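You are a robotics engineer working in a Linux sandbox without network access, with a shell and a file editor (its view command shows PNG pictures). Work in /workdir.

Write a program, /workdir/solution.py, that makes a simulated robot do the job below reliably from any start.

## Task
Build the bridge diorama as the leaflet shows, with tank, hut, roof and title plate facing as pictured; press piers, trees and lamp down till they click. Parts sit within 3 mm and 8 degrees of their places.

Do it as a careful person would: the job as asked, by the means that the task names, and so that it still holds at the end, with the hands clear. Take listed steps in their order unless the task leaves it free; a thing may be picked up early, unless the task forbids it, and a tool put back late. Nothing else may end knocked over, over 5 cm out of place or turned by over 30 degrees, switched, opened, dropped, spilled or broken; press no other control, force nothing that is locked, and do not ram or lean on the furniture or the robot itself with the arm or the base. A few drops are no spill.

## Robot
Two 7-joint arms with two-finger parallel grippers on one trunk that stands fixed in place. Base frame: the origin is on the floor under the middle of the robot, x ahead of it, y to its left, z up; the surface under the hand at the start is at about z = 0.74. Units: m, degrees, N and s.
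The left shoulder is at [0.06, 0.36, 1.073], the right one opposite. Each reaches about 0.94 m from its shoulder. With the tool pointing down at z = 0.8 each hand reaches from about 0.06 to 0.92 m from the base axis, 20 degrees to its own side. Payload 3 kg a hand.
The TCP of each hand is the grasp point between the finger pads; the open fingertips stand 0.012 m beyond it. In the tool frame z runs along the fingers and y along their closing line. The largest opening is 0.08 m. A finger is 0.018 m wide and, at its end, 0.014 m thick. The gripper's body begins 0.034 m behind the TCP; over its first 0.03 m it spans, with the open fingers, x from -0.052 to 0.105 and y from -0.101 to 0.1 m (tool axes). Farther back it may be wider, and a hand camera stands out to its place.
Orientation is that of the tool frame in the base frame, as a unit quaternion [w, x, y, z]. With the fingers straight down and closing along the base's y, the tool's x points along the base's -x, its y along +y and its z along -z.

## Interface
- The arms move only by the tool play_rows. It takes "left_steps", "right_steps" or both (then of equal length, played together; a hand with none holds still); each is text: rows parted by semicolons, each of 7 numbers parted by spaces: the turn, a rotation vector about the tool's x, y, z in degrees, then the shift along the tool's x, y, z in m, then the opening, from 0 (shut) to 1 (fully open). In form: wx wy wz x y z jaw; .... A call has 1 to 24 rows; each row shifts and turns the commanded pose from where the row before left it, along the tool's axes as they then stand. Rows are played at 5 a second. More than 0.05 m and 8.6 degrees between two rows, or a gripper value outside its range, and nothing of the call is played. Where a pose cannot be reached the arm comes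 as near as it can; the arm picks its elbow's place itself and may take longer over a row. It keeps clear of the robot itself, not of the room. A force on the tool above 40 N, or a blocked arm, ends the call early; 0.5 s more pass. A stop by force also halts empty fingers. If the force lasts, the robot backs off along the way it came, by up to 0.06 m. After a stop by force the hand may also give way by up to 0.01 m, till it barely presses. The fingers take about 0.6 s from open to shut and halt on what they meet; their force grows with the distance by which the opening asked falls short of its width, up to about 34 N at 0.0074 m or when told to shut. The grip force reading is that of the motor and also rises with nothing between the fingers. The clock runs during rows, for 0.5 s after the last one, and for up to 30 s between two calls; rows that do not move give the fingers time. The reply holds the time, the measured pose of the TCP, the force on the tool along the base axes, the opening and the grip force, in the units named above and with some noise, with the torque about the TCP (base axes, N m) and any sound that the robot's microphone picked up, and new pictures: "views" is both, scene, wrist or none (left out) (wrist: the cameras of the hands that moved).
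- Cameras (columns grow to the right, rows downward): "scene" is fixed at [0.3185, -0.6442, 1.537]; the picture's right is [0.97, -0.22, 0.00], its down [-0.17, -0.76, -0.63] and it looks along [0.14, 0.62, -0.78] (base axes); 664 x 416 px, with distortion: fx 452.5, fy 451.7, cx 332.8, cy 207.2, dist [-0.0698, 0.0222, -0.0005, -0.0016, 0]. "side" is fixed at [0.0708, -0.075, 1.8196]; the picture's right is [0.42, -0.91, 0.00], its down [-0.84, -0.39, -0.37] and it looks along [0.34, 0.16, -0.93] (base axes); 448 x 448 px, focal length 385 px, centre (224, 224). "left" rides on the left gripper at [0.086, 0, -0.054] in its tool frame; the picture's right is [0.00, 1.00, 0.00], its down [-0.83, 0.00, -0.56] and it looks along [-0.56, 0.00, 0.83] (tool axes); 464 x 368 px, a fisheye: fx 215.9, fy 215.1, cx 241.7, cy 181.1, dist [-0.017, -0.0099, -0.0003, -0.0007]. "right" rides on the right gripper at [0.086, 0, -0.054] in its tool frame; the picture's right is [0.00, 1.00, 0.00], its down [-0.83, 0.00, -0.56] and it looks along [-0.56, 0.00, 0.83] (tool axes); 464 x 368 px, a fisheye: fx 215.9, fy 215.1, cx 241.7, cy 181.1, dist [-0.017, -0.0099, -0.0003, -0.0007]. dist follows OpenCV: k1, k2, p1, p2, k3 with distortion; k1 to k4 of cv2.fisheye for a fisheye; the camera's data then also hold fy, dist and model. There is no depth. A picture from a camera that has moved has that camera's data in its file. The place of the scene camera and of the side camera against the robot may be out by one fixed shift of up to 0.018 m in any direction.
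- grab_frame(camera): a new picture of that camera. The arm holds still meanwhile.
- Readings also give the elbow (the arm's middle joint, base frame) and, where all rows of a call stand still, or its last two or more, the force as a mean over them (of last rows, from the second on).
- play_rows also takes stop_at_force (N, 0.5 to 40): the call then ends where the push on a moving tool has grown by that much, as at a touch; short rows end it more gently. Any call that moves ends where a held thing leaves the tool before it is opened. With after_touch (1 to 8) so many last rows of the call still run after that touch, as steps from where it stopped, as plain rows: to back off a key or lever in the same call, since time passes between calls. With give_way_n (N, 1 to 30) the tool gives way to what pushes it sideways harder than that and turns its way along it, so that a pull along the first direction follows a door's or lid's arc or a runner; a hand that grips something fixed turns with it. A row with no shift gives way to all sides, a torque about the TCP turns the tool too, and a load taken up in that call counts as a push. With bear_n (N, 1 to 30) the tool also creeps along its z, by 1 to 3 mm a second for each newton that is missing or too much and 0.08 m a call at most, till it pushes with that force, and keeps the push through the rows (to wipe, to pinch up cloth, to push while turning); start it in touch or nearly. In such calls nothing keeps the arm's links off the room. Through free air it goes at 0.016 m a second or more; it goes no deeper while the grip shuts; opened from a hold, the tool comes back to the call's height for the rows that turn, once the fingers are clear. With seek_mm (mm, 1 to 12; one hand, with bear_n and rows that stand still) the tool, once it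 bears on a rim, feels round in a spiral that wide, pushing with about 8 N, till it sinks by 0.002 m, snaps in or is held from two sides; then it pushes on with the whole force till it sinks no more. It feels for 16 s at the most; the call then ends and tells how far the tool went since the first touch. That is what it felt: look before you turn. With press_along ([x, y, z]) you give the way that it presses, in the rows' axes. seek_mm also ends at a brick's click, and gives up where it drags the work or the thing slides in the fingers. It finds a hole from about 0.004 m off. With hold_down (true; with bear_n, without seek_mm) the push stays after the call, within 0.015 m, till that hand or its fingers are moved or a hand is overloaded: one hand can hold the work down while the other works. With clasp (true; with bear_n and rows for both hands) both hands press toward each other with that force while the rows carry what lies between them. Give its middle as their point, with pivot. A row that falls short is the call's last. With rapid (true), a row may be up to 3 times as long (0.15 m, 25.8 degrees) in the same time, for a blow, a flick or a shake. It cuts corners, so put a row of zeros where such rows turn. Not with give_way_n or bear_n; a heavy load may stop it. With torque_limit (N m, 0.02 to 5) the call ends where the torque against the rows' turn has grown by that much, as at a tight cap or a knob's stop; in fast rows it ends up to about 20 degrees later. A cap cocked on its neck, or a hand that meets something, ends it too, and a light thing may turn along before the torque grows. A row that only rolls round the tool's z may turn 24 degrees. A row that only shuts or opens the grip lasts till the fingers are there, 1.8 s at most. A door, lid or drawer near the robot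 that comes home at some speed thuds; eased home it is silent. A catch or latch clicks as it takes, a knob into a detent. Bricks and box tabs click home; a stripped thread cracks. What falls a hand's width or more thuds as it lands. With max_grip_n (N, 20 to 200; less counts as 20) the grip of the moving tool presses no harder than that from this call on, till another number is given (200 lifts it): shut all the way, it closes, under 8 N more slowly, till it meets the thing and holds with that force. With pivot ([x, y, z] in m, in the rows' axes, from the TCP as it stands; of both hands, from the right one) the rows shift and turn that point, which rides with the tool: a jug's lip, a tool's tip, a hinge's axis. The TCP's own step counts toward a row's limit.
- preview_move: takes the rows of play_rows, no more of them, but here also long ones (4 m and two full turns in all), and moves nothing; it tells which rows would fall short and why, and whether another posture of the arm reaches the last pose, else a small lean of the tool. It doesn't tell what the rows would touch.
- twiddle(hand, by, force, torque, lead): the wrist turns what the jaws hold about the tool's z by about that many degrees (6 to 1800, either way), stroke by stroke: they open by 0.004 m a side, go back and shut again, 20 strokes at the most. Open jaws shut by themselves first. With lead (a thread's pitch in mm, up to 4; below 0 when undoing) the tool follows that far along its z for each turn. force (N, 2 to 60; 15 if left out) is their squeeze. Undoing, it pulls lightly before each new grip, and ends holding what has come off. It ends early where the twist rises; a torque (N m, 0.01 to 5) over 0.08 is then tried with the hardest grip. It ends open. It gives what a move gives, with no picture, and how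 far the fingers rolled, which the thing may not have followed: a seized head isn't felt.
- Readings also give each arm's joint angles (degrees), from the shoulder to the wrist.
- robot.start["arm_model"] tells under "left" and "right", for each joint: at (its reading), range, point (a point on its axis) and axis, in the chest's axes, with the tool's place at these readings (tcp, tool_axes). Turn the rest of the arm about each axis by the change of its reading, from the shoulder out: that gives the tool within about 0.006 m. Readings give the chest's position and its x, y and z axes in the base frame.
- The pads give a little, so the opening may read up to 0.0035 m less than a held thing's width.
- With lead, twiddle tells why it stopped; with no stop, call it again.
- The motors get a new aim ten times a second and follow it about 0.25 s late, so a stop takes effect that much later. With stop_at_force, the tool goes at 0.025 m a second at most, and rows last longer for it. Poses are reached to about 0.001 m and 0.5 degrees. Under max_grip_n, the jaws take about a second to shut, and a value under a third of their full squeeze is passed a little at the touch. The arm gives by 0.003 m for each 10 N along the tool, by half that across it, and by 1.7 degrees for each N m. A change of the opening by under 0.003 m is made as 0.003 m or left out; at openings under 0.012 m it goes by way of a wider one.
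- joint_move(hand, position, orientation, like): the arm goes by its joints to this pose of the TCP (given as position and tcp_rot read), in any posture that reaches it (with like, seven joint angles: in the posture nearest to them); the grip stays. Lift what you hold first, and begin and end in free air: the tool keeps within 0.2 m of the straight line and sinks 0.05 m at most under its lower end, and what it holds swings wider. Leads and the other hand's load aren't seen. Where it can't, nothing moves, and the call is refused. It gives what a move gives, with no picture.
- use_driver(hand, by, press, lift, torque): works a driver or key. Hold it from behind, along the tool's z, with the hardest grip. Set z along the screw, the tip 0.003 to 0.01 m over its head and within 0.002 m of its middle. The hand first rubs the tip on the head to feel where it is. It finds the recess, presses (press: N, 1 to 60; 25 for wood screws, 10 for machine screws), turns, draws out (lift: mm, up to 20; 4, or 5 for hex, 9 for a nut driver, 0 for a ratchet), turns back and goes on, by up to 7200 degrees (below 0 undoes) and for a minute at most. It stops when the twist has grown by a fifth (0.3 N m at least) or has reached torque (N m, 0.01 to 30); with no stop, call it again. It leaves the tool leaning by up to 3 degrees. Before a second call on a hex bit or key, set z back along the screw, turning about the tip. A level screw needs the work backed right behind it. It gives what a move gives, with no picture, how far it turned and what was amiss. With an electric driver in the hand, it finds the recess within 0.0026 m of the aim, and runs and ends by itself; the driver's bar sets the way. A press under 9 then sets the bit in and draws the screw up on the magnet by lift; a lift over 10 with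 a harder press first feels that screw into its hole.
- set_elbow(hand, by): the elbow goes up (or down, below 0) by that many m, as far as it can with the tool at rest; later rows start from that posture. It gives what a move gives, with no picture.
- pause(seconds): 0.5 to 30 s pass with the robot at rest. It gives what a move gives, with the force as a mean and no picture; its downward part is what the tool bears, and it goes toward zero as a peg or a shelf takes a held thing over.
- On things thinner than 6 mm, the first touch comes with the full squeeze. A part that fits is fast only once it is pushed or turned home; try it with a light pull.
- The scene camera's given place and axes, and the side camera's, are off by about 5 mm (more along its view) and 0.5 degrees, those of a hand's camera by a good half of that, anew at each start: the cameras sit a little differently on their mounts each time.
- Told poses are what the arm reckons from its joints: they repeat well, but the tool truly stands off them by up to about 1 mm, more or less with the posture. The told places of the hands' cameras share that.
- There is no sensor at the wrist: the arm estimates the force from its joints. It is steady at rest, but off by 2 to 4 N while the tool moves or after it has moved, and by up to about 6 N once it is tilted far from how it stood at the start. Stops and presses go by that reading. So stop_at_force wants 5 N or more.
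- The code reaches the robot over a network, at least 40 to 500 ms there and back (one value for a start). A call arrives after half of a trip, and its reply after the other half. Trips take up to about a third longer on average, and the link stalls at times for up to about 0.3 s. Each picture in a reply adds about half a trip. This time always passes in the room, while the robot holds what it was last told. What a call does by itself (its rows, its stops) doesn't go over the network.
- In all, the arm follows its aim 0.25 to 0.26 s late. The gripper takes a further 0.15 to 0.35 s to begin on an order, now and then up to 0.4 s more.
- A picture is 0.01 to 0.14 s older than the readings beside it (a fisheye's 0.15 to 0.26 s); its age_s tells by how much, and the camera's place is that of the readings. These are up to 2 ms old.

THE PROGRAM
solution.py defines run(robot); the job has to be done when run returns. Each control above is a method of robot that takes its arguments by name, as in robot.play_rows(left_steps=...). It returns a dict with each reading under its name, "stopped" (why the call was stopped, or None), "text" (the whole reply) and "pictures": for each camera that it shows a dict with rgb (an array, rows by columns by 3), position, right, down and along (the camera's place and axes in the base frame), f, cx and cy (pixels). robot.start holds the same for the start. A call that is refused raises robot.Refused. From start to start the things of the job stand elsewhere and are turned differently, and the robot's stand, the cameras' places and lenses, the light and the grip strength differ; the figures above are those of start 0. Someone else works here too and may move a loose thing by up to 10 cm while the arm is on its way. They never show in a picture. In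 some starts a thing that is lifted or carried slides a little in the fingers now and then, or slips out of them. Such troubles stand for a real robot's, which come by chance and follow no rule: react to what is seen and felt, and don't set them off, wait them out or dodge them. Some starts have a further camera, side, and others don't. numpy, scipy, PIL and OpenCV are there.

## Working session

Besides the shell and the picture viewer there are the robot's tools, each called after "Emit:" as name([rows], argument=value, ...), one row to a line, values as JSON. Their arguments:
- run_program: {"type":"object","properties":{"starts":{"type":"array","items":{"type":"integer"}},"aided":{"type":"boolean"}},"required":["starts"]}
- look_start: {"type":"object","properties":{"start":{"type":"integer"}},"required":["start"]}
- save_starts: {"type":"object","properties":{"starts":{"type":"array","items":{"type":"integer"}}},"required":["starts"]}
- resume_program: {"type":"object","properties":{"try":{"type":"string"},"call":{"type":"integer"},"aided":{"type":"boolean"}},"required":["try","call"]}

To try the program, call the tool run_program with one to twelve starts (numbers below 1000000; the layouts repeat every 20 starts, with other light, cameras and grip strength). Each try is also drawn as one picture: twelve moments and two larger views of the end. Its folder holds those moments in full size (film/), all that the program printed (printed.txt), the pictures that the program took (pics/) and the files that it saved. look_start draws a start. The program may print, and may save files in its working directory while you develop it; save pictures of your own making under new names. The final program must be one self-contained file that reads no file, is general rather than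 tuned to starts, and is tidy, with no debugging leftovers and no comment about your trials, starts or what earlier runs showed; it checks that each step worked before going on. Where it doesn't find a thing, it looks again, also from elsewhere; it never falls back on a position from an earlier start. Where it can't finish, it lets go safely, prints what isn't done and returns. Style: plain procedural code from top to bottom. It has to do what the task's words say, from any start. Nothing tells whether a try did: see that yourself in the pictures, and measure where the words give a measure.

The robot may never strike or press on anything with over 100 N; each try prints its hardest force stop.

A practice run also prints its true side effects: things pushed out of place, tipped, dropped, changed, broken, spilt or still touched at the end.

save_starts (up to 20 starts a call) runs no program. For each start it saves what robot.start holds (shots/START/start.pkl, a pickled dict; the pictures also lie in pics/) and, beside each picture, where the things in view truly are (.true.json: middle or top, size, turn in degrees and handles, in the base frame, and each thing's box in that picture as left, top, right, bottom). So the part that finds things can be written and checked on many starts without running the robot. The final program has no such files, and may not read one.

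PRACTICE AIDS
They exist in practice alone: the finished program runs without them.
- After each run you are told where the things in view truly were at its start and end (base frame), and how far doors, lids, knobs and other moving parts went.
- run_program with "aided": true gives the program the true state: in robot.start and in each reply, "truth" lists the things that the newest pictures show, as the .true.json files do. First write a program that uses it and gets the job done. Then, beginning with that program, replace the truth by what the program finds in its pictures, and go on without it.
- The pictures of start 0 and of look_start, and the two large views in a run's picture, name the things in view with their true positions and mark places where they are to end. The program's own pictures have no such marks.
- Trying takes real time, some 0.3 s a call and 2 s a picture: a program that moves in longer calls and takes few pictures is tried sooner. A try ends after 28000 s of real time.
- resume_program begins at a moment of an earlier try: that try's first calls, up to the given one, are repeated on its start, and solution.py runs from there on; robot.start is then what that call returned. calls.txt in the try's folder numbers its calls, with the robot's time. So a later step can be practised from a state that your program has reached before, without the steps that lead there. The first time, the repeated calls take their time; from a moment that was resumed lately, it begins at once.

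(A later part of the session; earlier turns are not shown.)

View /workdir/tmp/seq.png

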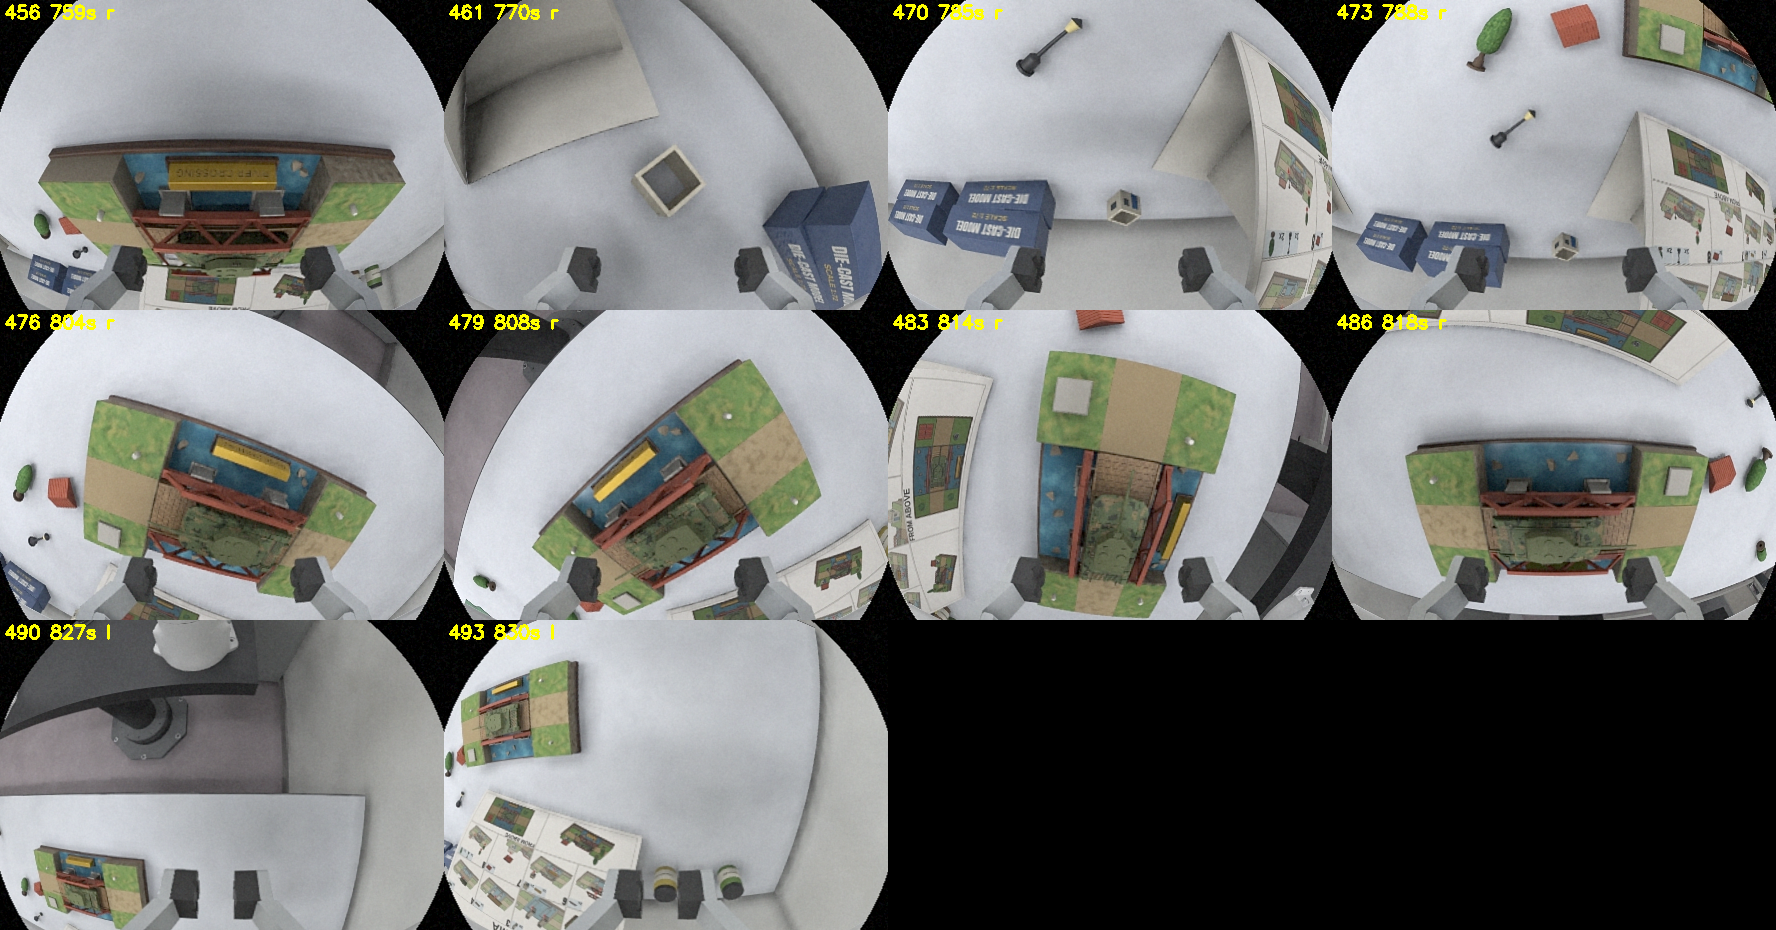

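```bash
cd /workdir; cat src/00_head.py src/50_plan.py
```

```text
"""Builds the bridge diorama with two arms and their hand cameras."""
import math
from itertools import product
from types import SimpleNamespace as Record

import cv2
import numpy as np
from scipy import ndimage
from scipy.sparse.csgraph import dijkstra
from scipy.spatial import ConvexHull, cKDTree
from scipy.spatial.transform import Rotation

MM = 0.001
FAR = 9.0
TABLE = 0.74
WORK_REACH = 1.02
# The table runs on to the right: the work keeps left of the first y, and the arms left of the second.
WORK_RIGHT, ARMS_RIGHT = -0.5, -0.8
HANDS = ("left", "right")
SIDE = {"left": 1, "right": -1}
DOWN = np.diag([-1.0, 1.0, -1.0, 1.0])

world = Record()
arms = {}


class Trouble(Exception):
    """A step did not go as planned."""

# ---------------------------------------------------------------- planning

HOVER, STRAIGHT, PARTED, DRAG_STAGE = 70, 30, 130, 40
LEAST_ROOM = 0.8 * MM
WAY = np.array([0, 8, 18, STRAIGHT, 40, 55, HOVER])
HAND = make_shape([("robot", corners) for corners in (
    prism("y", -102, 102, [(x * s, z) for s in BOTH for x, z in ((20, -34), (32, -50), (32, -105))]),
    box(-54, 0, -20, 20, -90, -42),
    prism("y", -14, 14, [(75, -60), (93, -47), (111, -73), (94, -85)]),
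    prism("y", -14, 14, [(25, -85), (80, -66), (94, -85), (25, -105)]))], 8)
FINGER = make_shape([("robot", prism("x", -9, 9, [(0, 12), (14, 12), (16, -6), (0, -6)])),
                     ("robot", prism("x", -11, 11, [(5, -6), (16, -6), (25, -22), (25, -36), (5, -36)]))], 5)
ACROSS = turn("z", 90)


def grips(tips, width, opening, way=UPRIGHT, leans=(0, -15, 15, -30, 30), final=True):
    """Grasps that reach down to the points (mm) with the fingertips, leaning about the closing line."""
    found = []
    for tip, lean, flip in product(tips, leans, (0, 180)):
        height = 12 * math.cos(math.radians(lean)) + 9 * abs(math.sin(math.radians(lean)))
        found.append(Record(pose=shift(*tip) @ way @ shift(z=height) @ turn("y", lean) @ turn("z", flip) @ DOWN,
                            width=width, opening=opening, final=final, sag=0, cost=final * (lean / 27) ** 2))
    return found


def tilted_grips(tips, width, opening, leans):
    """Grasps in which a lying part can be stood up."""
    return grips(tips, width, opening, leans=[-lean for lean in leans], final=False)


GRASPS = {
    "pier": grips([(0, 0, 9)], 20, 32, ACROSS) + tilted_grips([(-6.9, -36.3, 19.3), (-6.9, 36.3, 19.3)], 15, 30, [60]),
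    "deck": grips([(0, 0, 2)], 56, 68),
    "tank": grips([(-15, 0, 6)], 50, 62),
    "truss": grips([(-38, 0, 28.2), (38, 0, 28.2)], 5, 16),
    "plate": grips([(0, 0, 6)], 76, 80, ACROSS),
    "hut": grips([(0, 0, 14)], 36, 48) + grips([(0, 0, 14)], 36, 48, ACROSS),
    "roof": grips([(0, 0, 4)], 42, 54, ACROSS),
    "tree": grips([(0, 0, 42)], 26, 44) + tilted_grips([(-4, 0, 36.4)], 26, 44, [50, 60]),
    "lamp": grips([(0, 0, 32)], 4, 32) + tilted_grips([(-9, 0, 29.2)], 4, 32, [47])
    + tilted_grips([(-9, 0, 27)], 4, 32, [60]),
}
# Points (mm) round which a part can be pinched to get it out of an awkward place or attitude.
PINCHES = {
    "pier": [(0, y, 10) for y in (-36, -15, 15, 36)], "deck": [(x, 0, 5) for x in (-55, 0, 55)],
    "tank": [(-45, 0, 12), (-18, 0, 14), (12, 0, 12)], "plate": [(x, 0, 5) for x in (-26, 0, 26)],
    "truss": [(x, 0, z) for x in (-42, 0, 42) for z in (4, 30)], "hut": [(0, 0, 9), (0, 0, 25)],
    "roof": [(0, 0, 9)], "tree": [(0, 0, 44)], "lamp": [(0, 0, 10), (0, 0, 36)],
}


def table_room(tool, grasp):
    tips = np.array(box(-9, 9, -grasp.opening / 2 - 14, grasp.opening / 2 + 14, 0, 12)) * MM
    return min(apply(tool, tips)[:, 2].min() + 3 * MM, apply(tool, HAND.vertices)[:, 2].min()) - TABLE


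def hand_room(tool, grasp, points, offsets):
    """Room round the hand at a grasp, shifted by each of the offsets; the fingers need less than the body."""
    local = apply(inv(tool), points[np.linalg.norm(points - apply(tool, (0.02, 0, -0.05)), axis=1) < 0.2])
    local = (local - (offsets @ tool[:3, :3])[:, None]).reshape(-1, 3)
    body = outside(HAND, local[local[:, 2] < -0.02]).min(initial=0.02)
    local = local[(local[:, 2] < 0.03) & (np.abs(local[:, 0]) < 0.03)]
    local[:, 1] = np.abs(local[:, 1])
    local[:, 1] -= np.clip(local[:, 1] - 0.007, grasp.width * MM / 2, grasp.opening * MM / 2)
    return min(body - 1.5 * MM, outside(FINGER, local).min(initial=0.02))


def pinch(kind, pose, tool, back):
    """The grasp of a part between fingers that stand at least so far (mm) back from a tool pose, or None.

    A part that is held off its middle may swing down in the fingers; the grasp's sag (mm) allows for that."""
    skin = SHAPES[kind].skin
    local = apply(inv(tool) @ pose, skin) / MM
    between = local[(np.abs(local[:, 0]) < 11) & (local[:, 2] < 13), 1]
    grasp = Record(width=np.ptp(between), opening=min(80, np.ptp(between) + 12), final=False)
    tool = tool @ shift(y=(between.min() + between.max()) / 2)
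    back = max(back, (4.2 - table_room(tool, grasp) / MM) / -tool[2, 2])
    grasp.sag = 2.5 * max(0, abs(local[:, 0].mean()) - 10)
    grasp.pose, grasp.cost = inv(pose) @ tool @ shift(z=-back), back / 10 + grasp.sag / 40
    on_pads = local[(np.abs(local[:, 0]) < 9) & (local[:, 2] + back < 9), 1]
    if (back < 13 and len(on_pads) and grasp.width < min(77, np.ptp(on_pads) + 4)
            and outside(HAND, apply(inv(grasp.pose), skin)).min() > 2 * MM):
        return grasp
    return None


def pinches(kind, pose, crooked=False):
    """Grasps from many sides on a part in any pose; crooked ones also meet its faces at an angle."""
    closings = [unit(line * (1, 1, abs(line[2]) > 0.12)) for line in pose[:3, :3].T if abs(line[2]) < 0.7]
    if SYMMETRY.get(kind, 1) > 2:
        closings = [unit(np.cross(pose[:3, 2], (1e-6, 0, 1)))]
    skews, rolls = ((0, -20, 20, -40, 40), (0, -14, 14)) if crooked else ([0], [0])
    found = []
    for point, closing in product(np.array(PINCHES[kind]) * MM, closings):
        level = unit(np.cross(closing, (0, 0, 1)))
        centre = frame(apply(pose, point), np.array([level, closing, np.cross(level, closing)]).T)
        for skew, roll, lean, flip, back in product(skews, rolls, (0, -22, 22, -42, 42), (0, 180), (0, 8)):
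            tool = centre @ turn("z", skew) @ turn("x", roll) @ turn("y", lean) @ turn("z", flip) @ DOWN
            grasp = pinch(kind, pose, tool, back)
            if grasp and not (found and np.allclose(grasp.pose, found[-1].pose)):
                grasp.cost += (skew / 25) ** 2 + (roll / 12) ** 2
                found.append(grasp)
    return found


def visits(part, poses, holds, swerve=0):
    """The ways to bring a hand with a grasp to a part in one of these poses, best first.

    The empty hand comes and goes along its fingers, the laden hand upright. With a swerve (mm) the outer
    part of both ways bends away from the shoulder."""
    points = obstacles(part)
    tree, found = cKDTree(points), []
    for hand in HANDS:
        tries = [(pose, grasp) for holder, grasp in holds if holder == hand for pose in poses
                 if table_room(pose @ grasp.pose, grasp) > 4 * MM]
        if not tries:
            continue
        tools = np.array([pose @ grasp.pose for pose, grasp in tries])
        outward = unit((tools[:, :3, 3] - arms[hand].points[0]) * (1, 1, 0))
        bend = outward[:, None] * (np.maximum(0, WAY - STRAIGHT) * swerve / (HOVER - STRAIGHT))[:, None]
        behind, above = (bend - tools[:, None, :3, 2] * WAY[:, None]) * MM, (bend + np.outer(WAY, (0, 0, 1))) * MM
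        above[:, -1, 2] += [grasp.sag * MM for _, grasp in tries]
        q, cost = postures(hand, tools)
        arm_room, hovers = arm_clearance(hand, q, tree), []
        for offsets in (behind, above):
            hover = tools.copy()
            hover[:, :3, 3] += offsets[:, -1]
            q_hover, cost_hover = inverse(hand, hover, q, 14, 0.03)
            cost, arm_room = np.maximum(cost, cost_hover), np.minimum(arm_room, arm_clearance(hand, q_hover, tree))
            hovers.append(list(zip(q_hover, hover)))
        for i in np.flatnonzero(np.isfinite(cost) & (arm_room > 0.01)):
            pose, grasp = tries[i]
            offsets = np.r_[behind[i], above[i]]
            farthest = (apply(tools[i], HAND.vertices).max(0) + offsets.max(0))[:2]
            room = min(hand_room(tools[i], grasp, points, offsets), *((world.back, world.left) - farthest))
            if swerve:
                carried = apply(pose, SHAPES[part.kind].skin[::3]) + above[i, WAY > STRAIGHT, None]
                room = min(room, tree.query(carried, distance_upper_bound=0.02)[0].min() - 3 * MM)
            if room > LEAST_ROOM:
                eye = (tools[i] @ arms[hand].mount)[:3, 3]
                line_of_sight = np.linspace(eye, apply(pose, SHAPES[part.kind].middle), 20)
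                hidden = tree.query(line_of_sight[:15])[0].min() < 4 * MM
                crowding = 3 * math.exp(-room / 0.0025) + 2 * max(0, 1 - arm_room[i] / 0.05)
                variety = world.doubt * world.dice.random()
                found.append(Record(hand=hand, grasp=grasp, pose=pose, behind=hovers[0][i], above=hovers[1][i],
                                    cost=cost[i] + crowding + 5 * hidden + swerve / 50 + variety))
    return sorted(found, key=lambda visit: visit.cost + visit.grasp.cost)


def ways_to_pick(part, poses, grasps):
    """The visits that take up a part with one of these grasps; for a held part, the hold that it is in."""
    if part.hand:
        return [Record(hand=part.hand, grasp=part.grasp, cost=0)]
    holds = list(product(HANDS, grasps))
    return visits(part, poses, holds) or visits(part, poses, holds, swerve=60)


def cheapest(moves):
    """The best of some moves, each being its cost, its first visit and its second."""
    return min(moves, key=lambda move: move[0], default=(np.inf, None, None))


def pairs(firsts, seconds):
    """The moves that begin with one of the first visits and end with one of the second."""
    return [(first.cost + second.cost + first.grasp.cost, first, second) for first in firsts for second in seconds
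            if first.hand == second.hand and first.grasp is second.grasp]


def best_holds(found, count=4):
    """Hands and grasps of each hand's best visits."""
    return [(hand, grasp) for hand in HANDS for grasp in
            list({id(visit.grasp): visit.grasp for visit in found if visit.hand == hand}.values())[:count]]


def free_spots(part, hands):
    """Free places on the table to put a part down, those first that suit these hands and are not by the edge."""
    radius = SHAPES[part.kind].radius
    spots = np.vstack(level_grid(world.front + radius + 0.025, world.back - 0.2, WORK_RIGHT, world.left - 0.15, 0.015))
    room = cKDTree(obstacles(part)[:, :2]).query(spots[:, :2])[0] - radius
    cost = 0.3 * np.linalg.norm(spots - middle_of(part), axis=1) - 3 * np.minimum(room, 0.08)
    cost += 1.5 * np.maximum(0, world.front + 0.17 - spots[:, 0])
    for hand in hands:
        cost += 6 * (np.linalg.norm((spots - arms[hand].points[0])[:, :2], axis=1) - 0.5) ** 2
    cost[room < 0.015] = np.inf
    while np.isfinite(cost.min()):
        spot = spots[cost.argmin()]
        cost[np.linalg.norm(spots - spot, axis=1) < 0.06] = np.inf
        yield spot


def room_round(part, pose):
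    """How far a part in this pose would be from all else on the table."""
    return cKDTree(obstacles(part)).query(apply(pose, SHAPES[part.kind].skin))[0].min()


def can_rest(kind, attitude, grasp):
    """Whether a part can be put on the table in this attitude and grasp."""
    return table_room(resting(kind, attitude, 0, 0) @ grasp.pose, grasp) > 4 * MM


def all_yaws(part, attitude, spot):
    return [resting(part.kind, turn("z", yaw) @ attitude, *spot[:2]) for yaw in range(0, 360, 30)]


def relay(part, attitude, picks, next_holds, further_cost=lambda visit: 0):
    """The best move to a free place, in this attitude, from which one of the next holds can be taken."""
    picks, moves = [visit for visit in picks if can_rest(part.kind, attitude, visit.grasp)], []
    spots = free_spots(part, [picks[0].hand, next_holds[0][0]]) if picks and next_holds else []
    for tried, spot in enumerate(spots):
        if tried >= (3 if cheapest(moves)[0] < np.inf else 25):
            break
        lays = all_yaws(part, attitude, spot)
        alike = [variants(part.kind, lay)[:1 if attitude is UPRIGHT else None] for lay in lays]
        onward = visits(part, sum(alike, []), next_holds)
        for cost, pick_up, put in pairs(picks, visits(part, lays, best_holds(picks))):
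            same = variants(part.kind, put.pose)
            cost += min([visit.cost + further_cost(visit) for visit in onward
                         if np.abs(same - visit.pose).max((1, 2)).min() < 1e-4], default=np.inf)
            moves.append((cost, pick_up, put))
    return cheapest(moves)


def set_aside(part, picks):
    """The best move to a free place, in whatever attitude suits the grasp."""
    moves, attitudes = [], stable_attitudes(SHAPES[part.kind])
    for pick_up, spot in product(picks[:30], list(free_spots(part, HANDS))[:6]):
        attitude = min(attitudes, key=lambda rest: (rest @ pick_up.grasp.pose)[2, 2]
                       - can_rest(part.kind, rest, pick_up.grasp) - 0.5 * (rest[2, 2] > 0.99))
        moves += pairs([pick_up], visits(part, all_yaws(part, attitude, spot), [(pick_up.hand, pick_up.grasp)]))[:1]
        if len(moves) == 4:
            break
    return cheapest(moves)


def drag_out(part, stages):
    """The best move that draws a part away from its neighbours, with the shut fingertips on its top."""
    skin, points = apply(part.pose, SHAPES[part.kind].skin), obstacles(part)
    tree = cKDTree(points[points[:, 2] > skin[:, 2].min() + 4 * MM])
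    top = skin[(skin[:, 2] - 0.5 * np.linalg.norm((skin - middle_of(part))[:, :2], axis=1)).argmax()]
    gains = []
    for bearing in range(0, 360, 20):
        way = turn("z", bearing)[:3, 0] * DRAG_STAGE * MM
        rooms = [tree.query(skin + step / 3 * way)[0].min() for step in range(3 * stages + 1)]
        passable = min(rooms[1:]) > (5 * MM if stages > 1 else rooms[0] / 2 - MM)
        if passable and rooms[0] < 0.1 and (skin + (stages + 1) * way)[:, 0].min() > world.front:
            gains.append((np.mean(rooms[-3:]) - rooms[0], bearing, way))
    moves = []
    for gain, bearing, way in sorted(gains, reverse=True)[:3]:
        drawn = [frame(stage * way) @ part.pose for stage in range(1, stages + 1)]
        if gain < 4 * MM and not ways_to_pick(part, drawn[-1:], pinches(part.kind, drawn[-1])):
            continue
        touches = []
        for behind, yaw in product((0, 6), range(0, 180, 30)):
            for touch in grips([(-behind, 0, 0)], 0, 0, turn("z", yaw), (0, -15, 15)):
                touch.pose = inv(part.pose) @ frame(top) @ turn("z", bearing) @ touch.pose
                touch.final, touch.cost = False, 3 * touch.cost - behind / 6 - 200 * gain + 6
                touches.append(touch)
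        starts = ends = visits(part, [part.pose], list(product(HANDS, touches)))
        for pose in drawn:
            ends = visits(part, [pose], best_holds(ends, 4 * stages))
        moves += pairs(starts, ends)
    return cheapest(moves)


def hand_points(grasp):
    """Points on the hand and its fingers in a grasp, in the part's axes."""
    finger = np.concatenate([FINGER.skin + (0, span * MM / 2, 0) for span in (grasp.width, grasp.opening)])
    return apply(grasp.pose, np.r_[HAND.skin, finger, finger * (1, -1, 1)])


def meeting(part, picks):
    """The best move that passes a part to the other hand in mid-air, into a grasp in which it can be stood up."""
    takes = pinches(part.kind, on_table(0, 0))
    tree, moves = cKDTree(obstacles(part)), []
    spots = list(free_spots(part, HANDS))[:3]
    for pick_up in picks if spots else []:
        giver, given, taker = pick_up.hand, pick_up.grasp, other(pick_up.hand)
        points, apart_enough = hand_points(given), []
        for take in takes:
            parting = np.r_[np.outer(WAY, -take.pose[:3, 2]), np.outer(WAY, given.pose[:3, 2])] * MM
            room = hand_room(take.pose, take, points, parting)
            apart_enough += [(take.cost - 100 * room, take)] * int(room > 5 * MM)
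        for cost, take in sorted(apart_enough, key=lambda entry: entry[0])[:2]:
            poses = [shift(z=240) @ frame(spot) @ turn("z", yaw * SIDE[taker]) @ turn("y", -pitch)
                     @ turn("z", roll) @ DOWN @ inv(given.pose)
                     for spot, yaw, pitch, roll in product(spots, (50, 90), (20, 50, 80), range(0, 360, 30))]
            q, giving = postures(giver, poses @ given.pose)
            q_take, taking = postures(taker, poses @ take.pose)
            waits = poses @ take.pose @ shift(z=-PARTED)
            q_wait, waiting = inverse(taker, waits, q_take, 14, 0.03)
            q_left, leaving = inverse(giver, poses @ given.pose @ shift(z=-PARTED), q, 14, 0.03)
            room = np.minimum(arm_clearance(taker, q_wait, tree, True, q),
                              arm_clearance(giver, q_left, tree, True, q_take))
            crowding = np.where(room > 0.01, 0.03 / room, np.inf)
            costs = np.maximum(giving, leaving) + np.maximum(taking, waiting) + crowding
            i = costs.argmin()
            moves.append((costs[i] + cost + pick_up.cost + given.cost, pick_up,
                          Record(hand=giver, above=(q[i], poses[i] @ given.pose), pose=poses[i],
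                                 taker=Record(hand=taker, grasp=take, behind=(q_wait[i], waits[i])))))
        if sum(move[0] < np.inf for move in moves) > 4:
            break
    return cheapest(moves)


def aside_options(part):
    """The best moves to a free place: with a square pinch, with a crooked one, by a short or a long drag."""
    for surcharge, crooked in ((16, False), (20, True)):
        picks = ways_to_pick(part, [part.pose], pinches(part.kind, part.pose, crooked))
        yield "aside", surcharge, set_aside(part, picks)
    for surcharge, stages in ((30, 1), (45, 3)) if part.examined else []:
        yield "drag", surcharge, drag_out(part, stages)


def move_options(part, goal):
    """The best move of each sort toward a goal, the simplest sort first: its ending, a surcharge and the move."""
    kind, grasps = part.kind, GRASPS[part.kind]
    finals = visits(part, variants(kind, goal), [hold for hold in product(HANDS, grasps) if hold[1].final])
    if not finals:
        return
    least = finals[0].cost + finals[0].grasp.cost

    def stand(picks):
        return relay(part, UPRIGHT, picks, best_holds(finals),
                     lambda visit: cheapest(pairs([visit], finals))[0] - visit.cost - least)

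    picks = ways_to_pick(part, variants(kind, part.pose), grasps)
    cost, pick_up, put = cheapest(pairs(picks, finals))
    yield "insert", 0, (cost - least, pick_up, put)
    yield "lay", 2, stand(picks)
    picks = ways_to_pick(part, [part.pose], pinches(kind, part.pose))
    yield "lay", 3, stand(picks)
    for rest in USUAL_RESTS.get(kind, [])[1:] if picks else []:
        lying = min(variants(kind, rest), key=lambda attitude: (attitude @ picks[0].grasp.pose)[2, 2])
        standing_holds = [hold for hold in product(HANDS, grasps) if can_rest(kind, UPRIGHT, hold[1])]
        yield "lay", 4, relay(part, lying, picks, standing_holds)
    if not part.hand:
        yield "pass", 7, meeting(part, picks)
    yield from aside_options(part)


def plan_move(part, goal):
    """What a part's next move is to end with, and its two visits; without a goal it is only moved aside."""
    least, plan = np.inf, (None, None, None)
    for ending, surcharge, (cost, pick_up, put) in aside_options(part) if goal is None else move_options(part, goal):
        if cost + surcharge < least:
            least, plan = cost + surcharge, (ending, pick_up, put)
        if least < surcharge + 4:
            break
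    return plan


def pick_cost(part):
    """The cost of the easiest way to pinch a part where it lies."""
    for crooked in (False, True):
        picks = ways_to_pick(part, [part.pose], pinches(part.kind, part.pose, crooked))
        if picks:
            return picks[0].cost + picks[0].grasp.cost
    return np.inf


def gets_boxed_in(part):
    """Whether a part will be hard to take up once the steps before its own are done."""
    last = max(number for number, (kind, *_) in enumerate(STEPS) if kind == part.kind)
    built = np.concatenate([apply(world.base.pose @ shift(*place), SHAPES[kind].skin) for kind, *place in STEPS[:last]])
    if cKDTree(built).query(middle_of(part))[0] > 0.15:
        return False
    clutter, cost_now = world.clutter, pick_cost(part)
    world.clutter = np.r_[clutter, built]
    cost_then = pick_cost(part)
    world.clutter = clutter
    return cost_then > cost_now + 2 or cost_then == np.inf
```

```bash
cd /workdir; cat src/60_handle.py src/70_job.py
```

```text
# ---------------------------------------------------------------- handling

NEAR = 14
MOST_PUSH = 35
# A part that stops higher than this (mm) over its seat stands on a rim.
ENTERED = {"pier": 3.2, "tree": 4, "lamp": 4, "tank": 1.9}
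# Where to try a part next (mm), along the camera's line of sight and across it.
TAPS = sorted(product(np.arange(-2, 3) * 0.9, repeat=2), key=lambda tap: math.hypot(tap[0], 1.2 * tap[1]))[:15]


def gap(hand):
    return world.reading[hand + "_finger_gap"] / MM


def push(hand):
    return world.reading[hand + "_contact_force"][2]


def check_grip(part):
    if gap(part.hand) < 1:
        raise Trouble(f"the {part.kind} is not in the fingers")


def distrust_grasp(part):
    """Makes a held part go by way of the table, where it is looked at and taken afresh."""
    part.grasp, part.askew = Record(**vars(part.grasp)), True


def has_turned(part):
    return abs(gap(part.hand) - part.span) > 2.5


def let_go(part):
    hand = part.hand
    part.pose = tool_pose(hand) @ inv(part.held)
    part.hand = arms[hand].load = None
    set_jaws(hand, part.grasp.opening)


def close_on(part, hand, grasp, tool):
    """Takes the open fingers the last way to a part and shuts them on it."""
    glide(hand, tool @ shift(z=-STRAIGHT), rest=0)
    if glide(hand, tool, stop_at_force=12) and apart(tool_pose(hand), tool)[0] > 2:
        part.lost = not part.hand
        raise Trouble(f"the fingers met something beside the {part.kind}")
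    set_jaws(hand, 0)
    if not max(1, (grasp.width - 5) * grasp.final) < gap(hand) < grasp.width + 4:
        set_jaws(hand, grasp.opening)
        part.lost = not part.hand
        raise Trouble(f"the fingers did not close on the {part.kind}")


def take_up(part, hand, grasp):
    part.hand, part.grasp, part.held, part.span = hand, grasp, grasp.pose, gap(hand)
    part.examined = part.askew = False
    arms[hand].load = part


def pick(part, visit):
    """Finds a part afresh from above it and lifts it; False if it lies too differently for this visit."""
    hand, grasp = visit.hand, visit.grasp
    travel(hand, *visit.behind)
    set_jaws(hand, grasp.opening)
    views = [snapshot(hand)]
    check_neighbours(part, views[0])
    if not spot_again(part, views):
        part.lost = True
        raise Trouble(f"the {part.kind} is not where it was")
    make_sure(part, views)
    pose = nearest_variant(part.kind, part.pose, visit.pose)
    tool = pose @ grasp.pose
    way_in = -np.outer(WAY[WAY <= STRAIGHT], tool[:3, 2]) * MM
    if len(views) > 1 or max(apart(pose, visit.pose)) > 8 or hand_room(tool, grasp, obstacles(part), way_in) < 0:
        return False
    close_on(part, hand, grasp, tool)
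    take_up(part, hand, grasp)
    if glide(hand, shift(z=STRAIGHT) @ tool, pose @ inv(visit.pose) @ visit.above[1]):
        raise Trouble(f"the {part.kind} is caught")
    check_grip(part)
    return True


def look_at_load(part):
    """A picture by which the held part's place in the fingers is measured; it may have slid far down."""
    part.held = part.grasp.pose
    view = snapshot(part.hand)
    check_grip(part)
    level = unit(np.cross(view.tool[:3, 1], (0, 0, 1)))
    axes = np.array([level, np.cross((0, 0, 1), level), (0, 0, 1)]).T
    quality, pose = rank(part, [part.pose], [view], IN_FINGERS, axes)[0]
    slid_quality, slid = rank(part, [shift(z=-depth) @ part.pose for depth in (5, 9, 13)], [view], IN_FINGERS, axes)[0]
    part.pose = slid if slid_quality > quality + 0.07 else pose
    part.held = inv(part.pose) @ view.tool
    return view


def withdraw(part):
    """Lets a part go and takes the hand away along its fingers."""
    hand = part.hand
    let_go(part)
    glide(hand, arms[hand].aim @ shift(z=-STRAIGHT), arms[hand].aim @ shift(z=-HOVER))


def lay(part, visit, any_way=False):
    """Puts the held part down on the table; if any way will do, it has to be looked at afterwards."""
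    hand = visit.hand
    travel(hand, *visit.above)
    check_neighbours(part, look_at_load(part))
    any_way = any_way or part.askew or has_turned(part)
    if not visits(part, [visit.pose], [(hand, visit.grasp)]) or room_round(part, visit.pose) < 3 * MM:
        raise Trouble(f"the place for the {part.kind} is no longer free")
    tool = visit.pose @ part.held
    glide(hand, shift(z=STRAIGHT) @ tool, rest=0)
    touched = glide(hand, shift(z=4) @ tool, rest=0, stop_at_force=10)
    if touched and not any_way and apart(tool_pose(hand), tool)[0] > 12:
        world.clutter = np.r_[world.clutter, apply(visit.pose, SHAPES[part.kind].skin)]
        raise Trouble(f"something is in the {part.kind}'s way")
    if not (touched and any_way):
        glide(hand, shift(z=-1.5 if visit.pose[2, 2] > 0.99 else -0.7) @ tool, step=0.002, stop_at_force=8)
    withdraw(part)
    part.pose, part.lost, part.sure = visit.pose, any_way, not part.tumbled


def drag(part, start, end):
    """Sets the shut fingertips lightly on a part and draws it along; it has to be looked at afterwards."""
    hand, tool = start.hand, start.pose @ start.grasp.pose
    travel(hand, *start.above)
    set_jaws(hand, 0)
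    part.lost = True
    if not glide(hand, shift(z=10) @ tool, rest=0, stop_at_force=10):
        glide(hand, shift(z=-4) @ tool, step=0.002, stop_at_force=6)
        pressed = shift(z=-1.5) @ tool_pose(hand)
        glide(hand, pressed)
        glide(hand, end.pose @ inv(start.pose) @ pressed, step=0.003, rest=3, stop_at_force=15)
        part.pose = end.pose
    glide(hand, shift(z=HOVER) @ arms[hand].aim)


def hand_over(part, visit):
    """Passes the held part to the other hand."""
    giver, taker, opening = visit.hand, visit.taker, part.grasp.opening
    travel(giver, *visit.above)
    look_at_load(part)
    arms[taker.hand].parked = False
    set_jaws(taker.hand, taker.grasp.opening)
    follow_route(taker.hand, *taker.behind)
    check_grip(part)
    close_on(part, taker.hand, taker.grasp, part.pose @ taker.grasp.pose)
    arms[giver].load = None
    take_up(part, taker.hand, taker.grasp)
    set_jaws(giver, opening)
    glide(giver, arms[giver].aim @ shift(z=-STRAIGHT), arms[giver].aim @ shift(z=-PARTED))
    check_grip(part)


def line_up(part, seat, tap=(0, 0)):
    """Holds a part just over its seat, as one picture shows the two."""
    view = look_at_load(part)
    follow_base([view])
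    across = unit(view.tool[:3, 1] * (1, 1, 0))
    aside = frame((tap[0] * np.cross(across, (0, 0, 1)) + tap[1] * across + (0, 0, NEAR)) * MM)
    tool = aside @ world.base.pose @ seat @ part.held
    if has_turned(part) or glide(part.hand, tool @ inv(view.tool) @ arms[part.hand].aim, stop_at_force=10):
        distrust_grasp(part)
        raise Trouble(f"the {part.kind} is askew in the fingers, or something is in its way")


def height_over(part, seat):
    return (inv(world.base.pose @ seat) @ tool_pose(part.hand) @ inv(part.held))[2, 3] / MM


def press(hand, unloaded):
    """Presses down harder and harder until there is a click; tells whether there was."""
    for _ in range(9):
        if "snap" in world.heard or push(hand) - unloaded > MOST_PUSH - 2:
            break
        glide(hand, shift(z=-min(2.5, (MOST_PUSH - push(hand) + unloaded) / 2.6)) @ arms[hand].aim, rest=2)
    return "snap" in world.heard


def press_on_top(part, hand):
    """Presses a seated part down with the shut fingertips; tells whether it clicks."""
    top = apply(part.pose, (0, 0, 20 * MM if part.kind == "pier" else SHAPES[part.kind].vertices[:, 2].max()))
    tool = frame(top, arms[hand].aim[:3, :3]) @ shift(z=-12)
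    set_jaws(hand, 0)
    glide(hand, shift(z=NEAR) @ tool)
    unloaded = push(hand)
    glide(hand, shift(z=-3) @ tool, step=0.002, stop_at_force=8)
    clicked = press(hand, unloaded)
    glide(hand, shift(z=HOVER - 20) @ tool)
    return clicked


def insert(part, seat, visit):
    """Lowers the held part into its seat by light taps, presses it home if it is to click, and checks it."""
    hand = visit.hand
    travel(hand, *visit.above)
    seat = nearest_variant(part.kind, seat, inv(world.base.pose) @ visit.pose)
    line_up(part, seat)
    for tap in TAPS:
        line_up(part, seat, tap)
        world.heard, unloaded, over = "", push(hand), arms[hand].aim
        glide(hand, shift(z=-NEAR - 5) @ over, step=0.002, stop_at_force=8)
        if height_over(part, seat) < ENTERED.get(part.kind, 2.2) or "snap" in world.heard:
            break
        glide(hand, over)
    else:
        distrust_grasp(part)
        raise Trouble(f"the {part.kind} does not go into its place")
    part.clicked = part.kind in CLICKING and press(hand, unloaded)
    if push(hand) - unloaded > 6:
        glide(hand, shift(z=(push(hand) - unloaded - 4) / 2.6) @ arms[hand].aim)
    withdraw(part)
    part.seat, part.pose = seat, world.base.pose @ seat
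    if part.kind in CLICKING and not part.clicked:
        part.clicked = press_on_top(part, hand)
    if not part.clicked and not is_seated(part, hand, doubtful=part.tumbled or tap not in TAPS[:3]):
        raise Trouble(f"the {part.kind} does not sit right")


def recover(trouble):
    """Brings the working hand up into free air, and notes a part that it has lost."""
    print(f"Setback: {trouble}.")
    for hand in sorted(HANDS, key=lambda hand: bool(arms[hand].load)):
        arm, part = arms[hand], arms[hand].load
        if part:
            arm.load = None
            play(hand, [np.zeros(6)] * 3)
            arm.load = part
            if gap(hand) < 1:
                let_go(part)
                part.pose, part.lost = resting(part.kind, frame(axes=part.pose[:3, :3]), *middle_of(part)[:2]), True
        if not arm.parked and not arm.load and not arms[other(hand)].parked:
            glide(hand, arm.aim @ shift(z=-HOVER))
        if not arm.parked and arm.aim[2, 3] < TABLE + 0.11:
            back = shift(z=STRAIGHT) @ arm.aim if arm.load else arm.aim @ shift(z=-STRAIGHT)
            glide(hand, back, shift(z=HOVER - STRAIGHT) @ back)

# ---------------------------------------------------------------- the job

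MOST_MOVES, MOST_SETBACKS = 30, 10
# A fit to pictures that show next to nothing of a thing fails with a numerical error.
SETBACKS = (Trouble, ValueError, IndexError)


def next_part(kind, seat):
    """The part to work on for a seat: one that is under way, else the nearest; looks for it if need be."""
    loose = [part for part in loose_parts() if part.kind == kind]
    loose = loose or [part for part in [look_for(kind, sweep())] if part]
    if not loose:
        raise Trouble(f"a {kind} is not to be seen")
    goal = (world.base.pose @ seat)[:3, 3]
    return min(loose, key=lambda part: (not part.hand, not part.handled, math.dist(middle_of(part), goal)))


def make_room(part, seat):
    """Helps a part that cannot go on: puts it down, looks at it anew or clears a loose part out of its way."""
    skin = SHAPES[part.kind].skin
    needed = cKDTree(np.r_[apply(part.pose, skin), apply(world.base.pose @ seat, skin)])
    room, name = min([(needed.query(apply(thing.pose, SHAPES[thing.kind].skin))[0].min(), thing.name)
                      for thing in loose_parts() if thing is not part], default=(FAR, None))
    if part.hand:
        advance(part, None)
    elif not part.examined or room > 0.04:
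        part.lost = True
        raise Trouble(f"no hand can bring the {part.kind} to its place")
    elif world.things[name].lost:
        hunt(world.things[name])
    else:
        advance(world.things[name], None)


def advance(part, seat):
    """Makes a part's next move toward its seat or, without a seat, out of the way."""
    part.handled = True
    if world.base.lost:
        look_over()
    if part.lost:
        hunt(part)
    if not part.hand:
        unclutter(part)
    ending, pick_up, put = plan_move(part, None if seat is None else world.base.pose @ seat)
    if not ending and seat is None:
        part.lost = not (part.hand or part.examined)
        raise Trouble(f"no hand can move the {part.kind} aside")
    if not ending:
        make_room(part, seat)
    elif ending == "drag":
        drag(part, pick_up, put)
    elif not part.hand and not pick(part, pick_up):
        part.misses += 1
        part.lost = part.misses % 3 == 0
    elif ending == "insert":
        insert(part, seat, put)
    elif ending == "pass":
        hand_over(part, put)
    else:
        lay(part, put, any_way=ending == "aside")


def fill_seat(kind, seat):
    """Moves a part, in as many moves as it takes, until it sits at a seat; returns it if it does."""
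    setbacks, part = 0, None
    for _ in range(MOST_MOVES):
        world.doubt = max(0, setbacks - 1)
        try:
            part = next_part(kind, seat)
            held = next((thing for thing in loose_parts() if thing.hand), part)
            advance(held, seat if held is part else None)
        except SETBACKS as trouble:
            recover(trouble)
            setbacks += 1
        if part and part.seat is not None:
            return part
        if setbacks == MOST_SETBACKS:
            break
    return None


def clear_surroundings():
    """Moves those parts to free places that the growing diorama would box in."""
    world.doubt = 0
    for part in loose_parts():
        for _ in range(6):
            try:
                if not (part.hand or gets_boxed_in(part)):
                    break
                advance(part, None)
            except SETBACKS as trouble:
                recover(trouble)


def check_work(fitted):
    """Looks the diorama over and strikes off the parts that do not sit right."""
    views = look_over()
    for number, part in reversed(list(enumerate(fitted))):
        proven = part.clicked or (part.kind in BEARING and fitted[number + 1])
        if not (proven or sits_right(part, views) or inspect(part, [])):
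            fitted[number] = None


def build(fitted):
    """Goes through the leaflet's steps, looks the work over and does again what is amiss."""
    for _ in range(3):
        for number, (kind, *place) in enumerate(STEPS):
            if kind in TALL and not fitted[number]:
                clear_surroundings()
            fitted[number] = fitted[number] or fill_seat(kind, shift(*place))
            if not fitted[number]:
                return
        try:
            check_work(fitted)
            if all(fitted):
                return
        except SETBACKS as trouble:
            recover(trouble)


def clear_hands():
    """Puts down what a hand still holds and folds both arms away."""
    for hand in HANDS:
        part = arms[hand].load
        put = part and set_aside(part, ways_to_pick(part, [], []))[2]
        if put:
            lay(part, put, any_way=True)
    for hand in HANDS:
        park(hand)


def run(robot):
    set_up(robot)
    fitted = [None] * len(STEPS)
    try:
        survey()
        build(fitted)
    except SETBACKS as trouble:
        print(f"Stopped: {trouble}.")
    for _ in range(3):
        try:
            clear_hands()
            break
        except SETBACKS as trouble:
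            recover(trouble)
    undone = [kind for part, (kind, *_) in zip(fitted, STEPS) if not part]
    undone += [f"the click of a {part.kind}" for part in fitted if part and part.kind in CLICKING and not part.clicked]
    print("Not done: " + ", ".join(undone) if undone else "The diorama is built.")
```

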